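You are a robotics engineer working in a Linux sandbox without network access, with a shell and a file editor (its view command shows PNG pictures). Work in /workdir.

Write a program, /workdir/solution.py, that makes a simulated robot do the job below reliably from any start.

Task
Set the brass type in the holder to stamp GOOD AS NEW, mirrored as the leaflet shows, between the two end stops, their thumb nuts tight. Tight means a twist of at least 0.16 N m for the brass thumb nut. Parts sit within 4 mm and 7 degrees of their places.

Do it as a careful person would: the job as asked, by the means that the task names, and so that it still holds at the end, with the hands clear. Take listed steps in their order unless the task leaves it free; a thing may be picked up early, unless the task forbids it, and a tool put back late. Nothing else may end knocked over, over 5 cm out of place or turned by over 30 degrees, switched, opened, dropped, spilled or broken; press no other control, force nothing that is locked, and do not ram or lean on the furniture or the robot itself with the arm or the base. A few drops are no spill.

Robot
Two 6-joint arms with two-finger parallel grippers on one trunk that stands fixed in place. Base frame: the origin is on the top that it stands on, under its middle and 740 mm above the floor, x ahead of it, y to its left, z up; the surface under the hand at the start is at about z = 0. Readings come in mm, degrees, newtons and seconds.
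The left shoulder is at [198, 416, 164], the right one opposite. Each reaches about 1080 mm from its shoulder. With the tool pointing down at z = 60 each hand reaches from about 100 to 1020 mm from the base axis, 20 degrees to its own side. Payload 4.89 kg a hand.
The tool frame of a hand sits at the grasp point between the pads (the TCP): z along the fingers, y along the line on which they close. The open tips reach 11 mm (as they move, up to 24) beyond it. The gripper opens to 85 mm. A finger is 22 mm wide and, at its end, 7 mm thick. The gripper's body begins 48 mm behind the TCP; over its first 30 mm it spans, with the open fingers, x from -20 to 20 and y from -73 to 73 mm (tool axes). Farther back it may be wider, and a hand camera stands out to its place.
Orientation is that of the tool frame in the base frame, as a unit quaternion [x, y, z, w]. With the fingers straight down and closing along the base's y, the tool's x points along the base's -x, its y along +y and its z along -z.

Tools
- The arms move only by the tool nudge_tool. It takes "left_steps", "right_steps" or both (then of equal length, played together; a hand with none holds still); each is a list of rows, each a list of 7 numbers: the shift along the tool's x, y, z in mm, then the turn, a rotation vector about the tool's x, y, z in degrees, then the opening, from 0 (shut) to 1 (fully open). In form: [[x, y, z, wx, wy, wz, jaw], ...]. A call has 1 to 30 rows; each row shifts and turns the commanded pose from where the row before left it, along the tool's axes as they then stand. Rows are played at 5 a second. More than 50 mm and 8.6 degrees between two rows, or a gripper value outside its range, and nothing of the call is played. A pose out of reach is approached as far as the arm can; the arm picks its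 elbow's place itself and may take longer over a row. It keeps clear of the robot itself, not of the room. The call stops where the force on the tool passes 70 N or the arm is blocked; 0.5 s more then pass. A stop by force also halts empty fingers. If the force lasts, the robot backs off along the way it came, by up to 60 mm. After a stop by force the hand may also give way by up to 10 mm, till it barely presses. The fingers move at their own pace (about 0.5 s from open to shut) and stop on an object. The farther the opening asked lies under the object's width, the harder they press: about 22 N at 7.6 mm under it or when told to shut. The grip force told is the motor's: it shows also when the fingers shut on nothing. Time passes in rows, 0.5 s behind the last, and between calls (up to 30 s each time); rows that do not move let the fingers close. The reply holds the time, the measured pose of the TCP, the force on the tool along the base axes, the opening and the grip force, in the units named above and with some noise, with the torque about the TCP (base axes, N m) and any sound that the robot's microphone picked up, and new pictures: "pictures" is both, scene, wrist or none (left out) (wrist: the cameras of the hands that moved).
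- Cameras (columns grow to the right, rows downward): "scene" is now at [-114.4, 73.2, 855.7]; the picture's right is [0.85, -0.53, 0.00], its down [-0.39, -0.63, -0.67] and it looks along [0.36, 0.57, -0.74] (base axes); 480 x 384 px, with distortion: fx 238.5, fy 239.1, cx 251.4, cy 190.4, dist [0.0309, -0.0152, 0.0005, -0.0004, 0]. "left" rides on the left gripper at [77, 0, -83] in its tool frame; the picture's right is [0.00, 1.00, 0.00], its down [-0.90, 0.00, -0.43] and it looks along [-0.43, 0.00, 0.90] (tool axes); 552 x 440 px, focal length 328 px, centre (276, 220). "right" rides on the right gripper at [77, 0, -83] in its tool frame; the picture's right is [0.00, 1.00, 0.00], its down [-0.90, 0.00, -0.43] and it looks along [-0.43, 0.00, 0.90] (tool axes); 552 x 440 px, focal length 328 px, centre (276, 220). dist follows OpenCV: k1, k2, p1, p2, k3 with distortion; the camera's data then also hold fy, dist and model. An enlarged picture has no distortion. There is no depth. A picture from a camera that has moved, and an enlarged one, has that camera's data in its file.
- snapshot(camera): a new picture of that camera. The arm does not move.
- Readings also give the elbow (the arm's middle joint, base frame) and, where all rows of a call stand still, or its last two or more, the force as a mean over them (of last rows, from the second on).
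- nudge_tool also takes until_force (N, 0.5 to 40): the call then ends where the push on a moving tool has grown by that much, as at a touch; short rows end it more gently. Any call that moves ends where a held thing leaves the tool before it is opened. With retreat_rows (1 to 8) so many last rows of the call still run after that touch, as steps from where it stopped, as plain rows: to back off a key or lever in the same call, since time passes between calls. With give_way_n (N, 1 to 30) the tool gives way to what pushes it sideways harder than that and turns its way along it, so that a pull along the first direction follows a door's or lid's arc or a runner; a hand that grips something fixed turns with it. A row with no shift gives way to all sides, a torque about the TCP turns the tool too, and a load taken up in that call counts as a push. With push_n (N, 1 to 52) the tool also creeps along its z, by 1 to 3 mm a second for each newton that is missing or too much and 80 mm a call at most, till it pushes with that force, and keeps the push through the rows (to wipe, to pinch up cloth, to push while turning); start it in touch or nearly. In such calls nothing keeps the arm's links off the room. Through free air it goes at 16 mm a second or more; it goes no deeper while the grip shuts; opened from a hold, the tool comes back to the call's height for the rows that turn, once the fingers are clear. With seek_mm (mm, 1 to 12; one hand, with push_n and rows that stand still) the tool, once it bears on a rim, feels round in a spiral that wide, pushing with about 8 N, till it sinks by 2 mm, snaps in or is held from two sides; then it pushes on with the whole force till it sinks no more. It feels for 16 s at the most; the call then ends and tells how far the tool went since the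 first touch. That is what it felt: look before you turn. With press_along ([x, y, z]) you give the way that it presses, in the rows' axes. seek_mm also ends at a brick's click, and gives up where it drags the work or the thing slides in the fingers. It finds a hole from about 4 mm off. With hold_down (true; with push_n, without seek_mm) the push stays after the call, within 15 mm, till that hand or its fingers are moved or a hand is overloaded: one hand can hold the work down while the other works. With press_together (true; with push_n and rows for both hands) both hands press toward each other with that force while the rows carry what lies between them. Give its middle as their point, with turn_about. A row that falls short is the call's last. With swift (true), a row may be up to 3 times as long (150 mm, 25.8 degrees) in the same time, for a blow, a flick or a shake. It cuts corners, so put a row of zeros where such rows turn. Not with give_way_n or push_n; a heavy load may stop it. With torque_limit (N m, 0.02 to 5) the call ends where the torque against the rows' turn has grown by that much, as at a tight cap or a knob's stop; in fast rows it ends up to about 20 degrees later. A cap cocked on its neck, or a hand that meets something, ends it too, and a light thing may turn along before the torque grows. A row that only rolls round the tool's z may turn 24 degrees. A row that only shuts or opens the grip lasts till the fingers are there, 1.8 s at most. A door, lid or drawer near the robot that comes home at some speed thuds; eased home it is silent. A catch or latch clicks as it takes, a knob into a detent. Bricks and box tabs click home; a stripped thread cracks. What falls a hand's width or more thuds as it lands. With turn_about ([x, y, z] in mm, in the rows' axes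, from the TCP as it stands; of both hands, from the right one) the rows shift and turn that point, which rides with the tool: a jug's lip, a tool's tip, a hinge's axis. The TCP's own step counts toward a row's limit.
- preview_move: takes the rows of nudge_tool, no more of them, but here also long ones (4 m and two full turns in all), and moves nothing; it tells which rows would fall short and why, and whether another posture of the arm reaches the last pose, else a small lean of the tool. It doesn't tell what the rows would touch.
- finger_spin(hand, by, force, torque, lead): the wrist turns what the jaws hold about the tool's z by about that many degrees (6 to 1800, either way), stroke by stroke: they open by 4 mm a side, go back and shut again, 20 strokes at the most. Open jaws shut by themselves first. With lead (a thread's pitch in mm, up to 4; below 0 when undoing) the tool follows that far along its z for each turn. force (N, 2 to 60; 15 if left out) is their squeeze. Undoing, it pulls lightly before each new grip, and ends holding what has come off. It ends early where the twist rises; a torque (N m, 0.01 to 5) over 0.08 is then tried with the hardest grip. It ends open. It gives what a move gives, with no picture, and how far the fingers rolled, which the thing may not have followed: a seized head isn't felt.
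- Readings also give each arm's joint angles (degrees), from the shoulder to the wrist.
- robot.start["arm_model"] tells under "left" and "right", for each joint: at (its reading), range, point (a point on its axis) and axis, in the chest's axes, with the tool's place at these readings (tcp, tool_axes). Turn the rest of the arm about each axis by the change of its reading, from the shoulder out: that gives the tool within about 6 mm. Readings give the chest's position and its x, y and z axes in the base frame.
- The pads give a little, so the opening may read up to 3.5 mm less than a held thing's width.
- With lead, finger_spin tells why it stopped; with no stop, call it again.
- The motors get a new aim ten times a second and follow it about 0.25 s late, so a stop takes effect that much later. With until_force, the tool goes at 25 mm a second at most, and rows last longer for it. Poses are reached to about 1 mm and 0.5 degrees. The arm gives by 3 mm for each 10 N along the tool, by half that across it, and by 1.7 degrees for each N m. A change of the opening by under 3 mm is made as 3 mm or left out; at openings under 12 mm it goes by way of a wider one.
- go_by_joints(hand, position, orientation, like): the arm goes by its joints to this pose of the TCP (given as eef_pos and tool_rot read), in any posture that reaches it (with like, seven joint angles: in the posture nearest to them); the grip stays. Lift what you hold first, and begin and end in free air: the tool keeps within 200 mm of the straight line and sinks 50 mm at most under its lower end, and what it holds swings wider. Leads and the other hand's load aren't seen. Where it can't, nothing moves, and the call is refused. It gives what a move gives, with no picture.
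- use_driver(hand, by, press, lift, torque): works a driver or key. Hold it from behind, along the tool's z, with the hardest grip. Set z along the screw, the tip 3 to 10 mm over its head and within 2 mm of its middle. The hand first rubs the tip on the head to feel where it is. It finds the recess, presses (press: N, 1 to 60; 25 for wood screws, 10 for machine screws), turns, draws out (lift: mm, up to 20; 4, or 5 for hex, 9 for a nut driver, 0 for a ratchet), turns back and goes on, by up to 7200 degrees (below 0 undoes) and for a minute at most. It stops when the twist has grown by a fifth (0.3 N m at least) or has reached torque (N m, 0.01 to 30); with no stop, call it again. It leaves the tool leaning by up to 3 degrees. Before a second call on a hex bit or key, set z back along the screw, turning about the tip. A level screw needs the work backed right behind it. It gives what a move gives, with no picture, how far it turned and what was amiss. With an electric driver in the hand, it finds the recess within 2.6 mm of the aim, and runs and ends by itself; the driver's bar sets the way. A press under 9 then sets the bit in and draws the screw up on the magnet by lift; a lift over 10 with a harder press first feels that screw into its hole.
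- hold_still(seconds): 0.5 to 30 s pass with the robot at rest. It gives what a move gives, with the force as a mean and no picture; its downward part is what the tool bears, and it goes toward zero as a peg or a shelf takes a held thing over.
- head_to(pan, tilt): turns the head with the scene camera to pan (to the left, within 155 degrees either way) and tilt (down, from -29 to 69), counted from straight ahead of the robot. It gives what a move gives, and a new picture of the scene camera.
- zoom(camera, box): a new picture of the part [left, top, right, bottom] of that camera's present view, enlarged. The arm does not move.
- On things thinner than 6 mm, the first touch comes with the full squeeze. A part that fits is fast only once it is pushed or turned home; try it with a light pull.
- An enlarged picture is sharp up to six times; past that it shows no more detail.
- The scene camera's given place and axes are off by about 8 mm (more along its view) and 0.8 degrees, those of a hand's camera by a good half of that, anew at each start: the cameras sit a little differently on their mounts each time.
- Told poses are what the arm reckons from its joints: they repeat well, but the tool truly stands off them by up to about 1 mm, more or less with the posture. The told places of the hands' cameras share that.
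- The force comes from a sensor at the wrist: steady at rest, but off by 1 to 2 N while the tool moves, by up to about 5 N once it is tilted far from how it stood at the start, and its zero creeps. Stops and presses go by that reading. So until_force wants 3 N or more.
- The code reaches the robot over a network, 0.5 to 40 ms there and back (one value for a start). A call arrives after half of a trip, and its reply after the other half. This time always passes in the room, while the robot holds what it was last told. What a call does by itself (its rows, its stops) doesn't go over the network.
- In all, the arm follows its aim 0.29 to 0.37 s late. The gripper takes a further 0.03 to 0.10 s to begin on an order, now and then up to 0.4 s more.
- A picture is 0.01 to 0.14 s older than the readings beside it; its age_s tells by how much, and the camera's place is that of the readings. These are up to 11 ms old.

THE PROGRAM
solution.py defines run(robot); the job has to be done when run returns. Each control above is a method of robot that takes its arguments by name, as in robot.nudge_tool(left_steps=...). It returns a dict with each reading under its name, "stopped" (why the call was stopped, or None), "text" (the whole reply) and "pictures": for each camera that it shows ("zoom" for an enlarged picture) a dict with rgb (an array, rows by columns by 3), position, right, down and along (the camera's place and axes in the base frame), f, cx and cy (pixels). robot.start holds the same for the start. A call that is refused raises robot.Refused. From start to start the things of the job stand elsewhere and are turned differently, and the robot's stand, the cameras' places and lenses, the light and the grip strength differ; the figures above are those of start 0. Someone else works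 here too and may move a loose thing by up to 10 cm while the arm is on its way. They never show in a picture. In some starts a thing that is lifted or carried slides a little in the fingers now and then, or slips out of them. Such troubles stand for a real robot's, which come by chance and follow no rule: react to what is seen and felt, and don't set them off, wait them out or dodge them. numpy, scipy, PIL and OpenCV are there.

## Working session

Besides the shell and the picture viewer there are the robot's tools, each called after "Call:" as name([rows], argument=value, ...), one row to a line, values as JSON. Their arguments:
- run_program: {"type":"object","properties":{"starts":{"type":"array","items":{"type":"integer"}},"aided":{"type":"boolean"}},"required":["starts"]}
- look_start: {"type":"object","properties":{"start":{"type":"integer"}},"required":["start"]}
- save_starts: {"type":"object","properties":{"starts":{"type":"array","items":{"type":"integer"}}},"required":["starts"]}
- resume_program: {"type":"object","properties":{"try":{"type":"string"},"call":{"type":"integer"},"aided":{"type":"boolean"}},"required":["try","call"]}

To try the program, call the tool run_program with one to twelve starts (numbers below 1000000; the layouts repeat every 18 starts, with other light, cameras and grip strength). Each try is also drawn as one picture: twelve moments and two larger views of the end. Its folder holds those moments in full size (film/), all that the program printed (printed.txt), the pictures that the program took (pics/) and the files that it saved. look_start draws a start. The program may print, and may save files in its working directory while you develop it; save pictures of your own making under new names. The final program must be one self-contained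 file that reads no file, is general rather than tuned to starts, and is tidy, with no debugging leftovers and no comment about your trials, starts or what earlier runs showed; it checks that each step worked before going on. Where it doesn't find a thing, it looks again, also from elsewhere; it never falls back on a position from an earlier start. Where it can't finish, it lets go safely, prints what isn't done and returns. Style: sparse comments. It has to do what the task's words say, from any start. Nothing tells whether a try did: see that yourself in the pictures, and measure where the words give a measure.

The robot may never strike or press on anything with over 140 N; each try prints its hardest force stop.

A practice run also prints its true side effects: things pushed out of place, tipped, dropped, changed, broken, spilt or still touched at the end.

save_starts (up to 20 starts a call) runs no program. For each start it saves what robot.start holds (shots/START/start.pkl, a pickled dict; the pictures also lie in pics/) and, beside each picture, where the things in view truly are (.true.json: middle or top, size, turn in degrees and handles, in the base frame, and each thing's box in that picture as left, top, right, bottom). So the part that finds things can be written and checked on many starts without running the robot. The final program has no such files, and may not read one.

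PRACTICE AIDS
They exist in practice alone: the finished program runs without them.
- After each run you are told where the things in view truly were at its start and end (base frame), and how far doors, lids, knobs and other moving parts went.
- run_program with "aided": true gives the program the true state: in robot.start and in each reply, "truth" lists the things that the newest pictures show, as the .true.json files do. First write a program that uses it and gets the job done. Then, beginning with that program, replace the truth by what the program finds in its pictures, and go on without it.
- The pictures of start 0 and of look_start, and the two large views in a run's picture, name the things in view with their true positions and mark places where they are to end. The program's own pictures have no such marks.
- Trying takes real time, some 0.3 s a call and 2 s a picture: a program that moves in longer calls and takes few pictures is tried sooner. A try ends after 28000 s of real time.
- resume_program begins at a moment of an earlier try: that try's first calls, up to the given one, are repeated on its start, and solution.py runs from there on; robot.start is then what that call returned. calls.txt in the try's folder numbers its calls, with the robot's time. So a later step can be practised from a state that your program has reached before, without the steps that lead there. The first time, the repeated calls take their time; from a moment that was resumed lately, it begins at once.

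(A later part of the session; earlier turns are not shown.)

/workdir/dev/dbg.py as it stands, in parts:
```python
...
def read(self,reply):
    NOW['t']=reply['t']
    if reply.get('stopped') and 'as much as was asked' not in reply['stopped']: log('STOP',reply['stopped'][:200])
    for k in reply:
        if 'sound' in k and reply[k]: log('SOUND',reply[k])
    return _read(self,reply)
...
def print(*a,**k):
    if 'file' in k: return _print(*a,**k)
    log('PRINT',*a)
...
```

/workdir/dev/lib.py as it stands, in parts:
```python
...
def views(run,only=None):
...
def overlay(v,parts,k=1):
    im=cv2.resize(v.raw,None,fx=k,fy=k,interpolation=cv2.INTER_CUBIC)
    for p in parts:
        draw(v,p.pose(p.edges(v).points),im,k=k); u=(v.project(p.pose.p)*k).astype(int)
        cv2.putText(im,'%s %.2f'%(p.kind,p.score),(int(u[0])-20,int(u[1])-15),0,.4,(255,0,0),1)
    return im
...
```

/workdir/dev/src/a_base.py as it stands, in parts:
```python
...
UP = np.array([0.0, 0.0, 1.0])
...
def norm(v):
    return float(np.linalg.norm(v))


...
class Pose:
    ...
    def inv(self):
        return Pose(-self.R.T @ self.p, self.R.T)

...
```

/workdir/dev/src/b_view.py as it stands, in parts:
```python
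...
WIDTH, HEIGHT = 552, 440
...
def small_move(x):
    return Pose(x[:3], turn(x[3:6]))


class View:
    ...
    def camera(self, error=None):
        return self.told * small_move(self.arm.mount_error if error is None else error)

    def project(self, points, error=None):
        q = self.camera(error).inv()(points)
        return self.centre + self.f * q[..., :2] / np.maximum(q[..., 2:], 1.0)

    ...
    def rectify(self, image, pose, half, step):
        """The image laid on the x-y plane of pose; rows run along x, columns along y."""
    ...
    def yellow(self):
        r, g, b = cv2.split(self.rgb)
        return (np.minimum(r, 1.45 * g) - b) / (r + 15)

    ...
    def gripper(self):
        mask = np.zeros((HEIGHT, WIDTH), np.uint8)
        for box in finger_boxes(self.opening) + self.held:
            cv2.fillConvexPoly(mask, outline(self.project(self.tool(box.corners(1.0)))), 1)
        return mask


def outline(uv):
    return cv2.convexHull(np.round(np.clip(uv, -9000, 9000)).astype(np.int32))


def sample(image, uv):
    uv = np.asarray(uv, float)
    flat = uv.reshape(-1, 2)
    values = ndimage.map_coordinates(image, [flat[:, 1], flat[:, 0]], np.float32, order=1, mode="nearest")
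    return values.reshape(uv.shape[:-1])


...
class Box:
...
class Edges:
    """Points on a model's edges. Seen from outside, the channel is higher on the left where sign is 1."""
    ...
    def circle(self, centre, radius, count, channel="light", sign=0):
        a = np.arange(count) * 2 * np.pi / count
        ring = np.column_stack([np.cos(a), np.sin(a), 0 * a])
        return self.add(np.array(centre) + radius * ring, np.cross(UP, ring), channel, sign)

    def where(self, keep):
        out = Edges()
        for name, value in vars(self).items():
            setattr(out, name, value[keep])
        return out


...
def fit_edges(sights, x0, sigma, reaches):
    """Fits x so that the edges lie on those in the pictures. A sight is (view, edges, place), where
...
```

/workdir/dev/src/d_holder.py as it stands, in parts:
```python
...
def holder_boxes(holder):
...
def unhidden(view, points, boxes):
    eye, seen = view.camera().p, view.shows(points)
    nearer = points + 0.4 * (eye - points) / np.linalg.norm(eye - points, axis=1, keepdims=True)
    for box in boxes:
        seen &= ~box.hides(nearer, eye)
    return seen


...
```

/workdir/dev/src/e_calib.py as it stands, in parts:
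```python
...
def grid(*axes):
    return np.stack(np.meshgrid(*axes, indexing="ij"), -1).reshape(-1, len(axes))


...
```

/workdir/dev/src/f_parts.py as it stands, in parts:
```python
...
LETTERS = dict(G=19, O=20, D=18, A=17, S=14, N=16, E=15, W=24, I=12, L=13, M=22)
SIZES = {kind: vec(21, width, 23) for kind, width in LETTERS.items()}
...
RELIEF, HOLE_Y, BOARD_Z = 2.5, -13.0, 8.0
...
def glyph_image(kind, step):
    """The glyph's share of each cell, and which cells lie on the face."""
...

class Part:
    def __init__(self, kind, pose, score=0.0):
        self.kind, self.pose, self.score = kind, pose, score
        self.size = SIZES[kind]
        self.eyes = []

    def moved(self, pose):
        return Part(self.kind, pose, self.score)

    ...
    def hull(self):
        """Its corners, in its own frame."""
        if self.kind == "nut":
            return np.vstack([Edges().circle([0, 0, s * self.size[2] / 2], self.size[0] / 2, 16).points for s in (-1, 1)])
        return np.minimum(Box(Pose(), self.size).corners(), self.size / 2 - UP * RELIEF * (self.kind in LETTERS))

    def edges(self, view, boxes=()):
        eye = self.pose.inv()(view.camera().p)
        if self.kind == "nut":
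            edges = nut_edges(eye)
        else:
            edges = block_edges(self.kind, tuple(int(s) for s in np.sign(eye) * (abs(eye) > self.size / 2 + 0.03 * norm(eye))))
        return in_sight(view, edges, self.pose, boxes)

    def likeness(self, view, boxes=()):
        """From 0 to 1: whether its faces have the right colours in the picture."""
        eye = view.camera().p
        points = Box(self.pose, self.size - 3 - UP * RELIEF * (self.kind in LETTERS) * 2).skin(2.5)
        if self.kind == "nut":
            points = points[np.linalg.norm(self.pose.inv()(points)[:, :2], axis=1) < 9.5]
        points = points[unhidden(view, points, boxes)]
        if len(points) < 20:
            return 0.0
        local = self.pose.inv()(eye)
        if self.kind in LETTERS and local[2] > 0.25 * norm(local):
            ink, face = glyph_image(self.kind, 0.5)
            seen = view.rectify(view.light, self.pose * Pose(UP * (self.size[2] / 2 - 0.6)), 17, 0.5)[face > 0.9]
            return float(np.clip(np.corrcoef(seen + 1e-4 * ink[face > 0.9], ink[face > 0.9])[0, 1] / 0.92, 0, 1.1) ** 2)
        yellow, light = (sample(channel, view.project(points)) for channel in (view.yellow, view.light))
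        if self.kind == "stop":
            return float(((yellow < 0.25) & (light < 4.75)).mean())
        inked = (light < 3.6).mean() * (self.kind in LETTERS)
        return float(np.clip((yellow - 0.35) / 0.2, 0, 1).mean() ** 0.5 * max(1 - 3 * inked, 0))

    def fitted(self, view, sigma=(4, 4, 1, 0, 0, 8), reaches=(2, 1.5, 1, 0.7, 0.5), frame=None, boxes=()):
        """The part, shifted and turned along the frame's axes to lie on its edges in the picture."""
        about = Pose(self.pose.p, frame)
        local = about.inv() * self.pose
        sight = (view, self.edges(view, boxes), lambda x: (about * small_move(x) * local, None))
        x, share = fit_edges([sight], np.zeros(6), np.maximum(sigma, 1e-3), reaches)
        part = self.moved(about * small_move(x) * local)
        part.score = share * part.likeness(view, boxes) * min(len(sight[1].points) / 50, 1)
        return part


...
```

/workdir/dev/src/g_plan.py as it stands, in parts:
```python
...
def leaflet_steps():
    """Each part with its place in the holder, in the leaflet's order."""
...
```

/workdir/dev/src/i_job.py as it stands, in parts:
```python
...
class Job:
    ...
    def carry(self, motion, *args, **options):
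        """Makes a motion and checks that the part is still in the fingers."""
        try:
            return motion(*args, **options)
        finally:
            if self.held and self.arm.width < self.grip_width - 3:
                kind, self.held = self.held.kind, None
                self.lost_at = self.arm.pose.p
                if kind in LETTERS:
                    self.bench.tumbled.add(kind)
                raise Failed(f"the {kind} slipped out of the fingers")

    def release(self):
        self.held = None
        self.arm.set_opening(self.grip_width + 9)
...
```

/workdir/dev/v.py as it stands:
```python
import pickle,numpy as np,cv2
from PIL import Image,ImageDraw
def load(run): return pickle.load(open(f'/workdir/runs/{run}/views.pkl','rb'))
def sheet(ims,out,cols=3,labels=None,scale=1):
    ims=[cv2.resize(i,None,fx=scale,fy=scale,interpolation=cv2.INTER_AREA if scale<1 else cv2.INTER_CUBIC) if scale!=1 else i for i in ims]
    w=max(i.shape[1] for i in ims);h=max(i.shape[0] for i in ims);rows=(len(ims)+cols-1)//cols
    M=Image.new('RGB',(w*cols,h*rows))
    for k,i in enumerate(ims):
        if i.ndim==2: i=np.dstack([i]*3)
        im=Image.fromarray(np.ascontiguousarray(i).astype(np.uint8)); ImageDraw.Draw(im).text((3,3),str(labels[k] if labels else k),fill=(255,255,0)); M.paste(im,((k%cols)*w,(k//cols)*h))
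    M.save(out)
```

View /workdir/dev/m1.png

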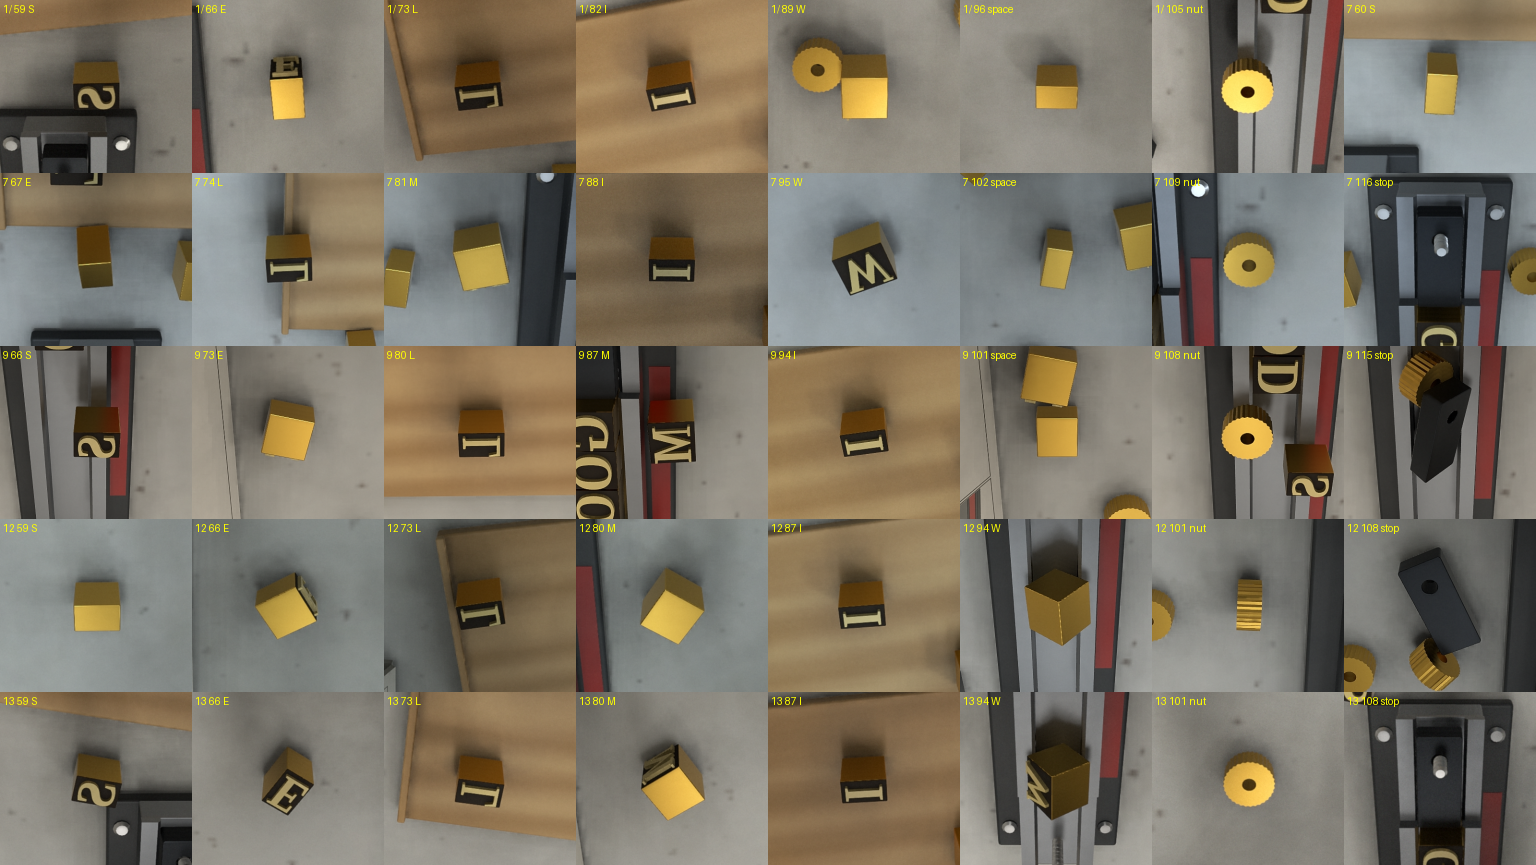

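```bash
cd /workdir/dev
cat > src/f_search.py <<'E'


# ---------------------------------------------------------------- parts that have fallen

CUBE_TURNS = Rotation.create_group("O").as_matrix()


@lru_cache(None)
def facets(kind):
    """Points on the part's body, with their outward normals scaled by the area that each stands for."""
    size = SIZES[kind] - UP * RELIEF * (kind in LETTERS)
    if kind == "nut":
        ring = Edges().circle([0, 0, 0], 1, 16).points
        sides = [(ring * size / 2 + UP * z, ring * np.pi * size[0] * size[2] / 32) for z in (-2.7, 2.7)]
        ends = [(ring * r + UP * s * size[2] / 2, 0 * ring + UP * s * np.pi * size[0] ** 2 / 128) for r in (6, 10) for s in (-1, 1)]
        return tuple(np.vstack(column) for column in zip(*sides, *ends))
    cells = grid([0.5], *[np.linspace(-0.4, 0.4, 5)] * 2)
    points = np.vstack([np.roll(cells * [s, 1, 1], i, 1) for i in range(3) for s in (-1, 1)])
    normals = np.where(abs(points) == 0.5, 2 * points, 0) * size.prod() / size / len(cells)
    return points * size - UP * RELIEF / 2 * (kind in LETTERS), normals


def evidence(view, kind, others):
    """For each pixel from -1 to 1: whether it has the colour of such a part."""
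    if kind == "stop":
        value = np.where(view.yellow < 0.3, np.clip((4.0 - view.light) / 0.3, -1, 1), -1)
    else:
        wood = view.yellow[(view.yellow > 0.3) & (view.yellow < 0.56) & (view.light > 4.3)]
        level = np.median(wood) + 0.08 if len(wood) > 0.12 * WIDTH * HEIGHT else 0.36
        value = np.clip((view.yellow - level) / 0.07, -1, 1)
        value = np.where(view.light < 3.7, np.maximum(value, 0.3 if kind in LETTERS else -0.3), value)
    known = view.gripper.copy()
    for part in others:
        cv2.fillConvexPoly(known, outline(view.project(part.pose(part.hull()))), 1)
    value = np.where(known > 0, 0, value).astype(np.float32)
    value[[0, -1]] = value[:, [0, -1]] = -0.3
    return cv2.GaussianBlur(value, (0, 0), 3)


def rough_poses(views, kind, point, others):
    """Poses near the point in which the part best covers the pixels of its colour in all the views."""
    rng = np.random.default_rng(0)
    points, normals = facets(kind)
    images = [evidence(view, kind, others) for view in views]
    p, R = point + rng.normal(0, 12, (3000, 3)), Rotation.random(3000, rng).as_matrix()
    for spread in (6, 5, 4, 3, 2.5, 2, 1.5, 1.2, 1, 0.7, 0.5):
        there, outward = p[:, None] + points @ R.transpose(0, 2, 1), normals @ R.transpose(0, 2, 1)
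        score = -30 * np.maximum(-there[..., 2].min(1), 0)
        for view, image in zip(views, images):
            way = view.camera().p - p
            area = np.maximum(np.einsum("nkj,nj->nk", outward, way / np.linalg.norm(way, axis=1, keepdims=True)), 0)
            u, v = np.moveaxis(np.clip(view.project(there).round(), 0, [WIDTH - 1, HEIGHT - 1]).astype(int), -1, 0)
            score += (area * image[v, u]).sum(1)
        best = np.argsort(-score)[:200]
        kept = p[best], R[best]
        p = np.vstack([kept[0], np.repeat(kept[0], 6, 0) + rng.normal(0, spread, (1200, 3))])
        R = np.vstack([kept[1], Rotation.from_rotvec(rng.normal(0, spread / 14, (1200, 3))).as_matrix() @ np.repeat(kept[1], 6, 0)])
    poses = []
    for pose in map(Pose, *kept):
        if len(poses) < 3 and all(abs(q.R.T @ pose.R).max(0).min() < 0.96 for q in poses):
            poses.append(pose)
    return poses


def fitted_freely(part, views, boxes):
    about = Pose(part.pose.p)
    local = about.inv() * part.pose
    sights = [(view, part.edges(view, boxes), lambda x: (about * small_move(x) * local, None)) for view in views]
    x, _ = fit_edges(sights, np.zeros(6), [3, 3, 3, 12, 12, 12], (3, 2, 1.5, 1))
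    part = part.moved(about * small_move(x) * local)
    part.score = np.mean([part.fitted(view, (1, 1, 0.5, 0, 0, 0), (1, 0.7), boxes=boxes).score for view in views])
    return part


def locate(views, kind, point, others, boxes):
    """The part of that kind near the point, in any attitude, from views round it."""
    def best(poses):
        return max((fitted_freely(Part(kind, pose), views, boxes) for pose in poses), key=lambda p: p.score)

    body = Pose(-UP * RELIEF / 2 * (kind in LETTERS))
    size = SIZES[kind] - UP * RELIEF * (kind in LETTERS)
    poses = rough_poses(views, kind, point, others)
    turns = [R for R in CUBE_TURNS if abs(abs(R) @ size - size).max() < 4.1]
    if kind not in LETTERS:
        turns = list({abs(R).round().tobytes(): R for R in turns}.values())[:1 if kind == "nut" else None]
    found = [best(pose * body * Pose(R=R) * body.inv() for R in turns) for pose in poses]
    return max(found, key=lambda p: p.score)
E
cat > t13.py <<'E'
from lib import *
import time,sys,collections
cases=[]
for r in ('014_start1/../014_start1','014_start7','014_start9','014_start12','014_start13'):
    V=views(r,['round','over']); G=collections.OrderedDict()
    for v in V: G.setdefault(v.d['step'],[]).append(v)
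    for k,g in G.items():
        if len(g)>2: cases.append((r.split('start')[-1],k[4:],g[0],g[1:]))
sel=sys.argv[1:]
ims=[];lab=[];rng=np.random.default_rng(1)
for r,kind,over,vs in cases:
    if sel and r+kind not in sel: continue
    if not sel and kind in 'LI' and r!='7': continue
    p=over.d['p']; h=over.holder
    if kind=='stop' and abs(p[2]-28)<1: continue
    placed=[s.moved(h*s.pose) for i,s in enumerate(leaflet_steps()) if i in(0,2,3,4,5)]
    others=placed+[Part(k,Pose(q,R),s) for k,q,R,s in over.d['parts'] if norm(q-p)>15]
    boxes=holder_boxes(h)+[o.box for o in others if norm(o.pose.p-p)<70]
    t=time.time(); part=locate(vs,kind,p+rng.normal(0,5,3),others,boxes)
    T=over.d['truth']; T=T['things'] if isinstance(T,dict) and 'things' in T else T
    tr=[x for x in T if norm(np.array(x['centre'])-p)<.1][0]
    print(r+kind,len(vs),'err',(part.pose.p-p).round(1),'tilt %.0f/%d'%(np.degrees(np.arccos(np.clip(part.pose.R[2,2],-1,1))),tr['tilt']),'s%.2f'%part.score,'%.0fs'%(time.time()-t),flush=True)
    for v in (vs if sel else vs[:1]): ims.append(overlay(v,[part])[40:400,76:476]); lab.append(r+kind)
sheet(ims,'m1.png',4 if sel else 8,lab,0.9 if sel else 0.48)
E
timeout 570 python3 t13.py
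```

```text
1S 4 err [12.6 36.5 14.9] tilt 14/0 s0.01 3s
1E 4 err [-0.4  0.8 -0.7] tilt 180/90 s0.74 3s
1W 4 err [-1.7 -0.8  0.7] tilt 90/90 s0.57 9s
1space 4 err [-0.5 -0.3  0.1] tilt 90/90 s0.91 1s
1nut 4 err [ 0.3 -0.4  0.3] tilt 180/0 s0.95 1s
7S 4 err [-0.3 -1.6 -1.7] tilt 179/90 s0.69 2s
7E 4 err [ 0.3 -1.9 -0.8] tilt 154/116 s0.82 2s
7L 4 err [-0.6 -0.3 -8.6] tilt 179/0 s0.37 3s
7M 4 err [-0.3 -1.4 -1.6] tilt 180/90 s0.62 7s
7I 4 err [-0.3 -0.   0.4] tilt 0/0 s0.93 3s
7W 4 err [-0.4 -0.7  0.4] tilt 0/0 s0.90 4s
7space 4 err [-0.3 -0.4 -0.3] tilt 180/0 s0.75 1s
7nut 4 err [-0.6  0.3 -0.2] tilt 180/180 s0.98 1s
9S 4 err [-0.6 -0.   0.3] tilt 0/0 s0.76 3s
9E 4 err [-0.3 -0.2  0.1] tilt 91/90 s0.57 3s
9M 4 err [-0.6 -0.7  0.1] tilt 0/0 s0.87 4s
9space 4 err [  2.8 -31.9   2.9] tilt 91/90 s0.57 2s
9nut 4 err [-0.1 -0.4  0. ] tilt 180/0 s0.97 1s
9stop 4 err [ 1.6  2.5 -4.5] tilt 68/49 s0.27 1s
12S 4 err [-0.2  0.  -0.5] tilt 180/180 s0.92 2s
12E 4 err [-0.1 -0.4 -0.5] tilt 91/90 s0.56 3s
12M 4 err [ 0.1 -0.2 -0.4] tilt 180/180 s0.83 3s
12W 4 err [-2.  -0.2 -0.6] tilt 138/132 s0.91 4s
12nut 4 err [-0.5  0.3 -0.4] tilt 91/90 s0.85 1s
12stop 4 err [-0.3 -0.2 -1.4] tilt 180/180 s0.56 1s
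13S 4 err [-0.2  1.1  0.8] tilt 0/0 s0.84 2s
13E 4 err [0.2 1.4 1. ] tilt 0/0 s0.87 2s
13M 4 err [-0.5  1.4 -0.2] tilt 179/90 s0.54 4s
13W 4 err [0.  0.9 0.6] tilt 57/56 s0.53 6s
13nut 4 err [-0.3  0.4 -0.2] tilt 0/180 s0.99 1s
```

```bash
cd /workdir/dev; python3 - <<'E'
s=open('src/f_parts.py').read()
a=s.index('    def likeness(self'); b=s.index('    def fitted(self')
s=s[:a]+'''    def glyph_match(self, view):
        ink, face = glyph_image(self.kind, 0.5)
        seen = view.rectify(view.light, self.pose * Pose(UP * (self.size[2] / 2 - 0.6)), 17, 0.5)[face > 0.9]
        return float(np.clip(np.corrcoef(seen + 1e-4 * ink[face > 0.9], ink[face > 0.9])[0, 1] / 0.92, 0, 1.1) ** 2)

    def likeness(self, view, boxes=()):
        """From 0 to 1: whether its faces have the right colours in the picture."""
        points, normals = facets(self.kind)
        eye = self.pose.inv()(view.camera().p)
        seen = (normals @ eye > 0.3 * norm(eye) * np.linalg.norm(normals, axis=1)) & unhidden(view, self.pose(points), boxes)
        if seen.sum() < 10:
            return 0.0
        if self.kind in LETTERS and self.pose.R[2, 2] > 0.9:
            return self.glyph_match(view)
        yellow, light = (sample(channel, view.project(self.pose(points[seen]))) for channel in (view.yellow, view.light))
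        if self.kind == "stop":
            return float(((yellow < 0.25) & (light < 4.75)).mean())
        brass = np.clip((yellow - 0.35) / 0.2, 0, 1)
        if self.kind not in LETTERS:
            return float(brass.mean() ** 0.5)
        faces, values = np.sign(normals[seen]) @ [1, 2, 3], [1.0]
        for face in set(faces):
            ink = ((yellow < 0.38) & (light < 4.5))[faces == face]
            if len(ink) > 9 and face == 3:
                values.append(min(ink.mean() / 0.35, 1) * (0.85 + 0.25 * self.glyph_match(view)))
            elif len(ink) > 9:
                values.append(min(1.4 - 2.5 * ink.mean(), brass[faces == face].mean() ** 0.25))
        return float(max(min(values[1:], default=0), 0))

'''+s[b:]
s=s.replace("faces, values = np.sign(normals[seen]) @ [1, 2, 3], [1.0]","faces, values = np.sign(normals[seen]) @ [1, 2, 3], []").replace("min(values[1:], default=0)","min(values, default=0)")
t=open('src/f_search.py').read()
a=t.index('@lru_cache(None)\ndef facets'); b=t.index('def evidence')
fac=t[a:b]; t=t[:a]+t[b:]
s=s.replace('class Part:',fac+'class Part:')
open('src/f_parts.py','w').write(s)
t=t.replace("0.3 if kind in LETTERS else -0.3","0.1 if kind in LETTERS else -0.3")
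t=t.replace("score = -30 * np.maximum(-there[..., 2].min(1), 0)","score = -30 * np.maximum(-there[..., 2].min(1), 0) - 10 * np.maximum(np.linalg.norm(p - point, axis=1) - 20, 0)")
t=t.replace('''    part.score = np.mean([part.fitted(view, (1, 1, 0.5, 0, 0, 0), (1, 0.7), boxes=boxes).score for view in views])
''','''    scores = [part.fitted(view, (1, 1, 0.5, 0, 0, 0), (1, 0.7), boxes=boxes).score for view in views]
    part.score = 0.7 * np.mean(scores) + 0.3 * min(scores)
''')
open('src/f_search.py','w').write(t)
E
timeout 570 python3 t13.py
```

```text
1S 4 err [-0.2 -0.3  0.6] tilt 0/0 s0.89 2s
1E 4 err [-0.3 -0.2  0.4] tilt 91/90 s0.65 1s
1W 4 err [-0.3  0.2  0.9] tilt 91/90 s0.59 4s
1space 4 err [-0.5 -0.3  0.1] tilt 90/90 s0.89 1s
1nut 4 err [ 0.3 -0.4  0.3] tilt 180/0 s0.94 1s
7S 4 err [-0.1 -0.4 -0.5] tilt 91/90 s0.62 1s
7E 4 err [ 0.1 -0.3 -0.2] tilt 116/116 s0.75 1s
7L 4 err [-4.3 -0.2 -5.4] tilt 29/0 s0.14 2s
7M 4 err [-0.6 -0.4 -0.4] tilt 90/90 s0.64 4s
7I 4 err [-0.3 -0.   0.4] tilt 0/0 s0.93 2s
7W 4 err [-0.4 -0.7  0.4] tilt 0/0 s0.88 2s
7space 4 err [-0.3 -0.4 -0.3] tilt 180/0 s0.73 1s
7nut 4 err [-0.6  0.3 -0.2] tilt 180/180 s0.95 1s
9S 4 err [-0.7 -0.   0.3] tilt 0/0 s0.74 3s
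9E 4 err [-0.2 -0.3  0.1] tilt 91/90 s0.45 2s
9M 4 err [-0.5 -0.6  0.1] tilt 0/0 s0.85 3s
9space 4 err [-0.9 -0.4  0.2] tilt 90/90 s0.89 1s
9nut 4 err [-0.1 -0.4  0. ] tilt 180/0 s0.99 1s
9stop 4 err [ 1.5 -0.3 -5. ] tilt 33/49 s0.24 1s
12S 4 err [-0.2  0.  -0.5] tilt 180/180 s0.91 1s
12E 4 err [-0.1 -0.3 -0.5] tilt 91/90 s0.62 2s
12M 4 err [ 0.1 -0.2 -0.4] tilt 180/180 s0.86 2s
12W 4 err [-2.  -0.1 -0.6] tilt 138/132 s0.87 2s
12nut 4 err [-0.5  0.3 -0.4] tilt 89/90 s0.81 1s
12stop 4 err [-0.3 -0.2 -1.3] tilt 0/180 s0.49 1s
13S 4 err [-0.2  1.1  0.8] tilt 0/0 s0.84 1s
13E 4 err [0.2 1.4 1. ] tilt 0/0 s0.86 1s
13M 4 err [0.1 0.7 0.9] tilt 91/90 s0.56 2s
13W 4 err [-0.   1.   0.6] tilt 57/56 s0.70 5s
13nut 4 err [-0.3  0.4 -0.2] tilt 0/180 s0.96 1s
```

View /workdir/dev/m1.png

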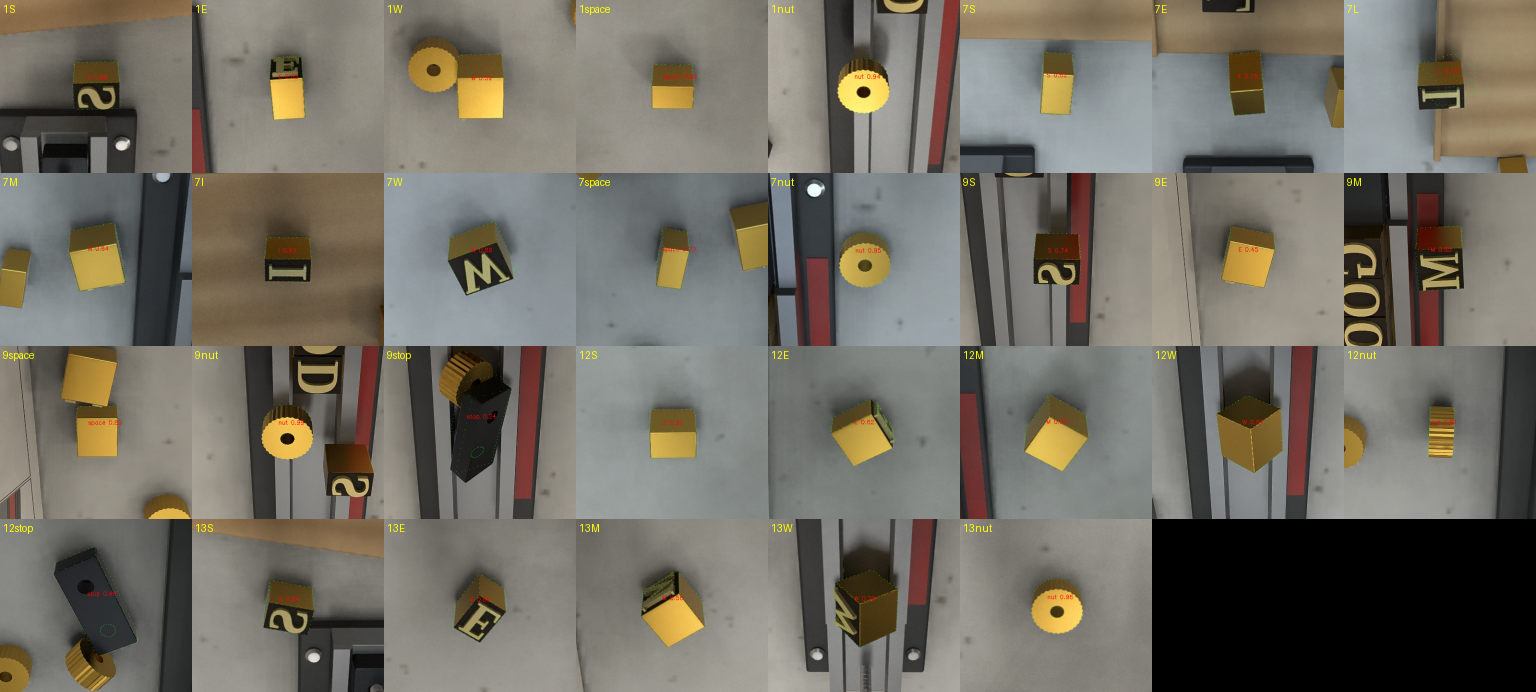

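```bash
cd /workdir/dev; python3 - <<'E'
def sub(f,a,b):
    s=open(f).read(); assert a in s,(f,a); open(f,'w').write(s.replace(a,b,1))
f='src/f_search.py'
sub(f,'''def evidence(view, kind, others):
    """For each pixel from -1 to 1: whether it has the colour of such a part."""
''','''def covered(view, hulls):
    mask = np.zeros((HEIGHT, WIDTH), np.uint8)
    for corners in hulls:
        if (view.camera().inv()(corners)[:, 2] > 10).all():
            cv2.fillConvexPoly(mask, outline(view.project(corners)), 1)
    return mask > 0


def evidence(view, kind, holder, others):
    """For each pixel from -1 to 1: whether it has the colour of such a part."""
''')
sub(f,'''        value = np.where(view.light < 3.7, np.maximum(value, 0.1 if kind in LETTERS else -0.3), value)
    known = view.gripper.copy()
    for part in others:
        cv2.fillConvexPoly(known, outline(view.project(part.pose(part.hull()))), 1)
    value = np.where(known > 0, 0, value).astype(np.float32)
''','''        if kind in LETTERS:
            plate = covered(view, [Box(holder * Pose([0, y, 4]), [76, 52, 8]).corners() for y in range(-127, 130, 51)])
            value = np.where(view.light < 3.8, np.maximum(value, np.where(plate, 0.1, 0.7)), value)
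    known = covered(view, [part.pose(part.hull()) for part in others]) | (view.gripper > 0)
    value = np.where(known, 0, value).astype(np.float32)
''')
sub(f,"def rough_poses(views, kind, point, others):","def rough_poses(views, kind, point, holder, others):")
sub(f,"evidence(view, kind, others) for","evidence(view, kind, holder, others) for")
s=open(f).read()
s=s[:s.index('def locate')]+'''def locate(views, kind, point, holder, others):
    """The part of that kind near the point, in any attitude, from views round it."""
    boxes = holder_boxes(holder) + [part.box for part in others]
    body = Pose(-UP * RELIEF / 2 * (kind in LETTERS))
    size = SIZES[kind] - UP * RELIEF * (kind in LETTERS)
    turns = [R for R in CUBE_TURNS if abs(abs(R) @ size - size).max() < 4.1][:1 if kind == "nut" else None]
    poses = [pose * body * Pose(R=R) * body.inv() for pose in rough_poses(views, kind, point, holder, others) for R in turns]
    return max((fitted_freely(Part(kind, pose), views, boxes) for pose in poses), key=lambda part: part.score)
'''
open(f,'w').write(s)
s=open('t13.py').read()
s=s.replace("part=locate(vs,kind,p+rng.normal(0,5,3),others,boxes)","others=[o for o in others if norm(o.pose.p-p)<90]; q=p+rng.normal(0,5,3); part=locate(vs,kind,q,h,others); alt=[(k,round(locate(vs,k,q,h,others).score,2)) for k in (('S','E','nut') if kind=='space' else ('space','G') if kind=='nut' else ('space',) if kind in 'SEW' else ())]")
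s=s.replace("flush=True","alt,flush=True")
open('t13.py','w').write(s)
E
timeout 570 python3 t13.py | sed 's/np.float64//g'
```

```text
1S 4 err [-0.2 -0.3  0.6] tilt 0/0 s0.89 3s [('space', (0.0))]
1E 4 err [-0.3 -0.2  0.4] tilt 90/90 s0.66 3s [('space', (0.43))]
1W 4 err [-0.5  0.2  1. ] tilt 92/90 s0.60 6s [('space', (0.53))]
1space 4 err [-0.5 -0.3  0.1] tilt 90/90 s0.89 4s [('S', (0.24)), ('E', (0.27)), ('nut', (0.38))]
1nut 4 err [ 0.3 -0.4  0.3] tilt 0/0 s0.94 6s [('space', (0.28)), ('G', (0.24))]
7S 4 err [-0.1 -0.4 -0.5] tilt 90/90 s0.59 2s [('space', (0.42))]
7E 4 err [ 0.1 -0.3 -0.3] tilt 116/116 s0.75 4s [('space', (0.36))]
7L 4 err [-0.7 -0.3  0.1] tilt 0/0 s0.82 2s []
7M 4 err [-0.6 -0.5 -0.5] tilt 90/90 s0.65 4s []
7I 4 err [-0.3 -0.   0.4] tilt 0/0 s0.93 2s []
7W 4 err [-0.4 -0.7  0.4] tilt 0/0 s0.88 4s [('space', (0.26))]
7space 4 err [-0.3 -0.4 -0.3] tilt 180/0 s0.73 4s [('S', (0.35)), ('E', (0.36)), ('nut', (0.3))]
7nut 4 err [-0.6  0.3 -0.2] tilt 0/180 s0.95 7s [('space', (0.28)), ('G', (0.27))]
9S 4 err [-0.6 -0.   0.3] tilt 0/0 s0.74 4s [('space', (0.39))]
9E 4 err [-0.2 -0.3 -0. ] tilt 90/90 s0.45 4s [('space', (0.49))]
9M 4 err [-0.6 -0.7  0.1] tilt 0/0 s0.86 2s []
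9space 4 err [-0.9 -0.4  0.2] tilt 91/90 s0.88 6s [('S', (0.61)), ('E', (0.65)), ('nut', (0.18))]
9nut 4 err [-0.  -0.4  0. ] tilt 0/0 s0.98 8s [('space', (0.28)), ('G', (0.25))]
9stop 4 err [ 1.5 -0.3 -5. ] tilt 147/49 s0.24 1s []
12S 4 err [-0.2  0.  -0.5] tilt 180/180 s0.91 3s [('space', (0.52))]
12E 4 err [-0.1 -0.3 -0.5] tilt 91/90 s0.59 3s [('space', (0.43))]
12M 4 err [ 0.1 -0.2 -0.4] tilt 180/180 s0.86 3s []
12W 4 err [-2.  -0.1 -0.6] tilt 138/132 s0.87 4s [('space', (0.23))]
12nut 4 err [-0.5  0.3 -0.4] tilt 89/90 s0.80 6s [('space', (0.37)), ('G', (0.24))]
12stop 4 err [-0.4 -0.1 -1.4] tilt 0/180 s0.67 1s []
13S 4 err [-0.2  1.1  0.8] tilt 0/0 s0.83 2s [('space', (0.36))]
13E 4 err [0.2 1.4 1. ] tilt 0/0 s0.86 4s [('space', (0.3))]
13M 4 err [0.1 0.7 0.9] tilt 91/90 s0.56 4s []
13W 4 err [0.  0.9 0.6] tilt 57/56 s0.66 9s [('space', (0.38))]
13nut 4 err [-0.3  0.4 -0.2] tilt 180/180 s0.96 9s [('space', (0.27)), ('G', (0.24))]
```

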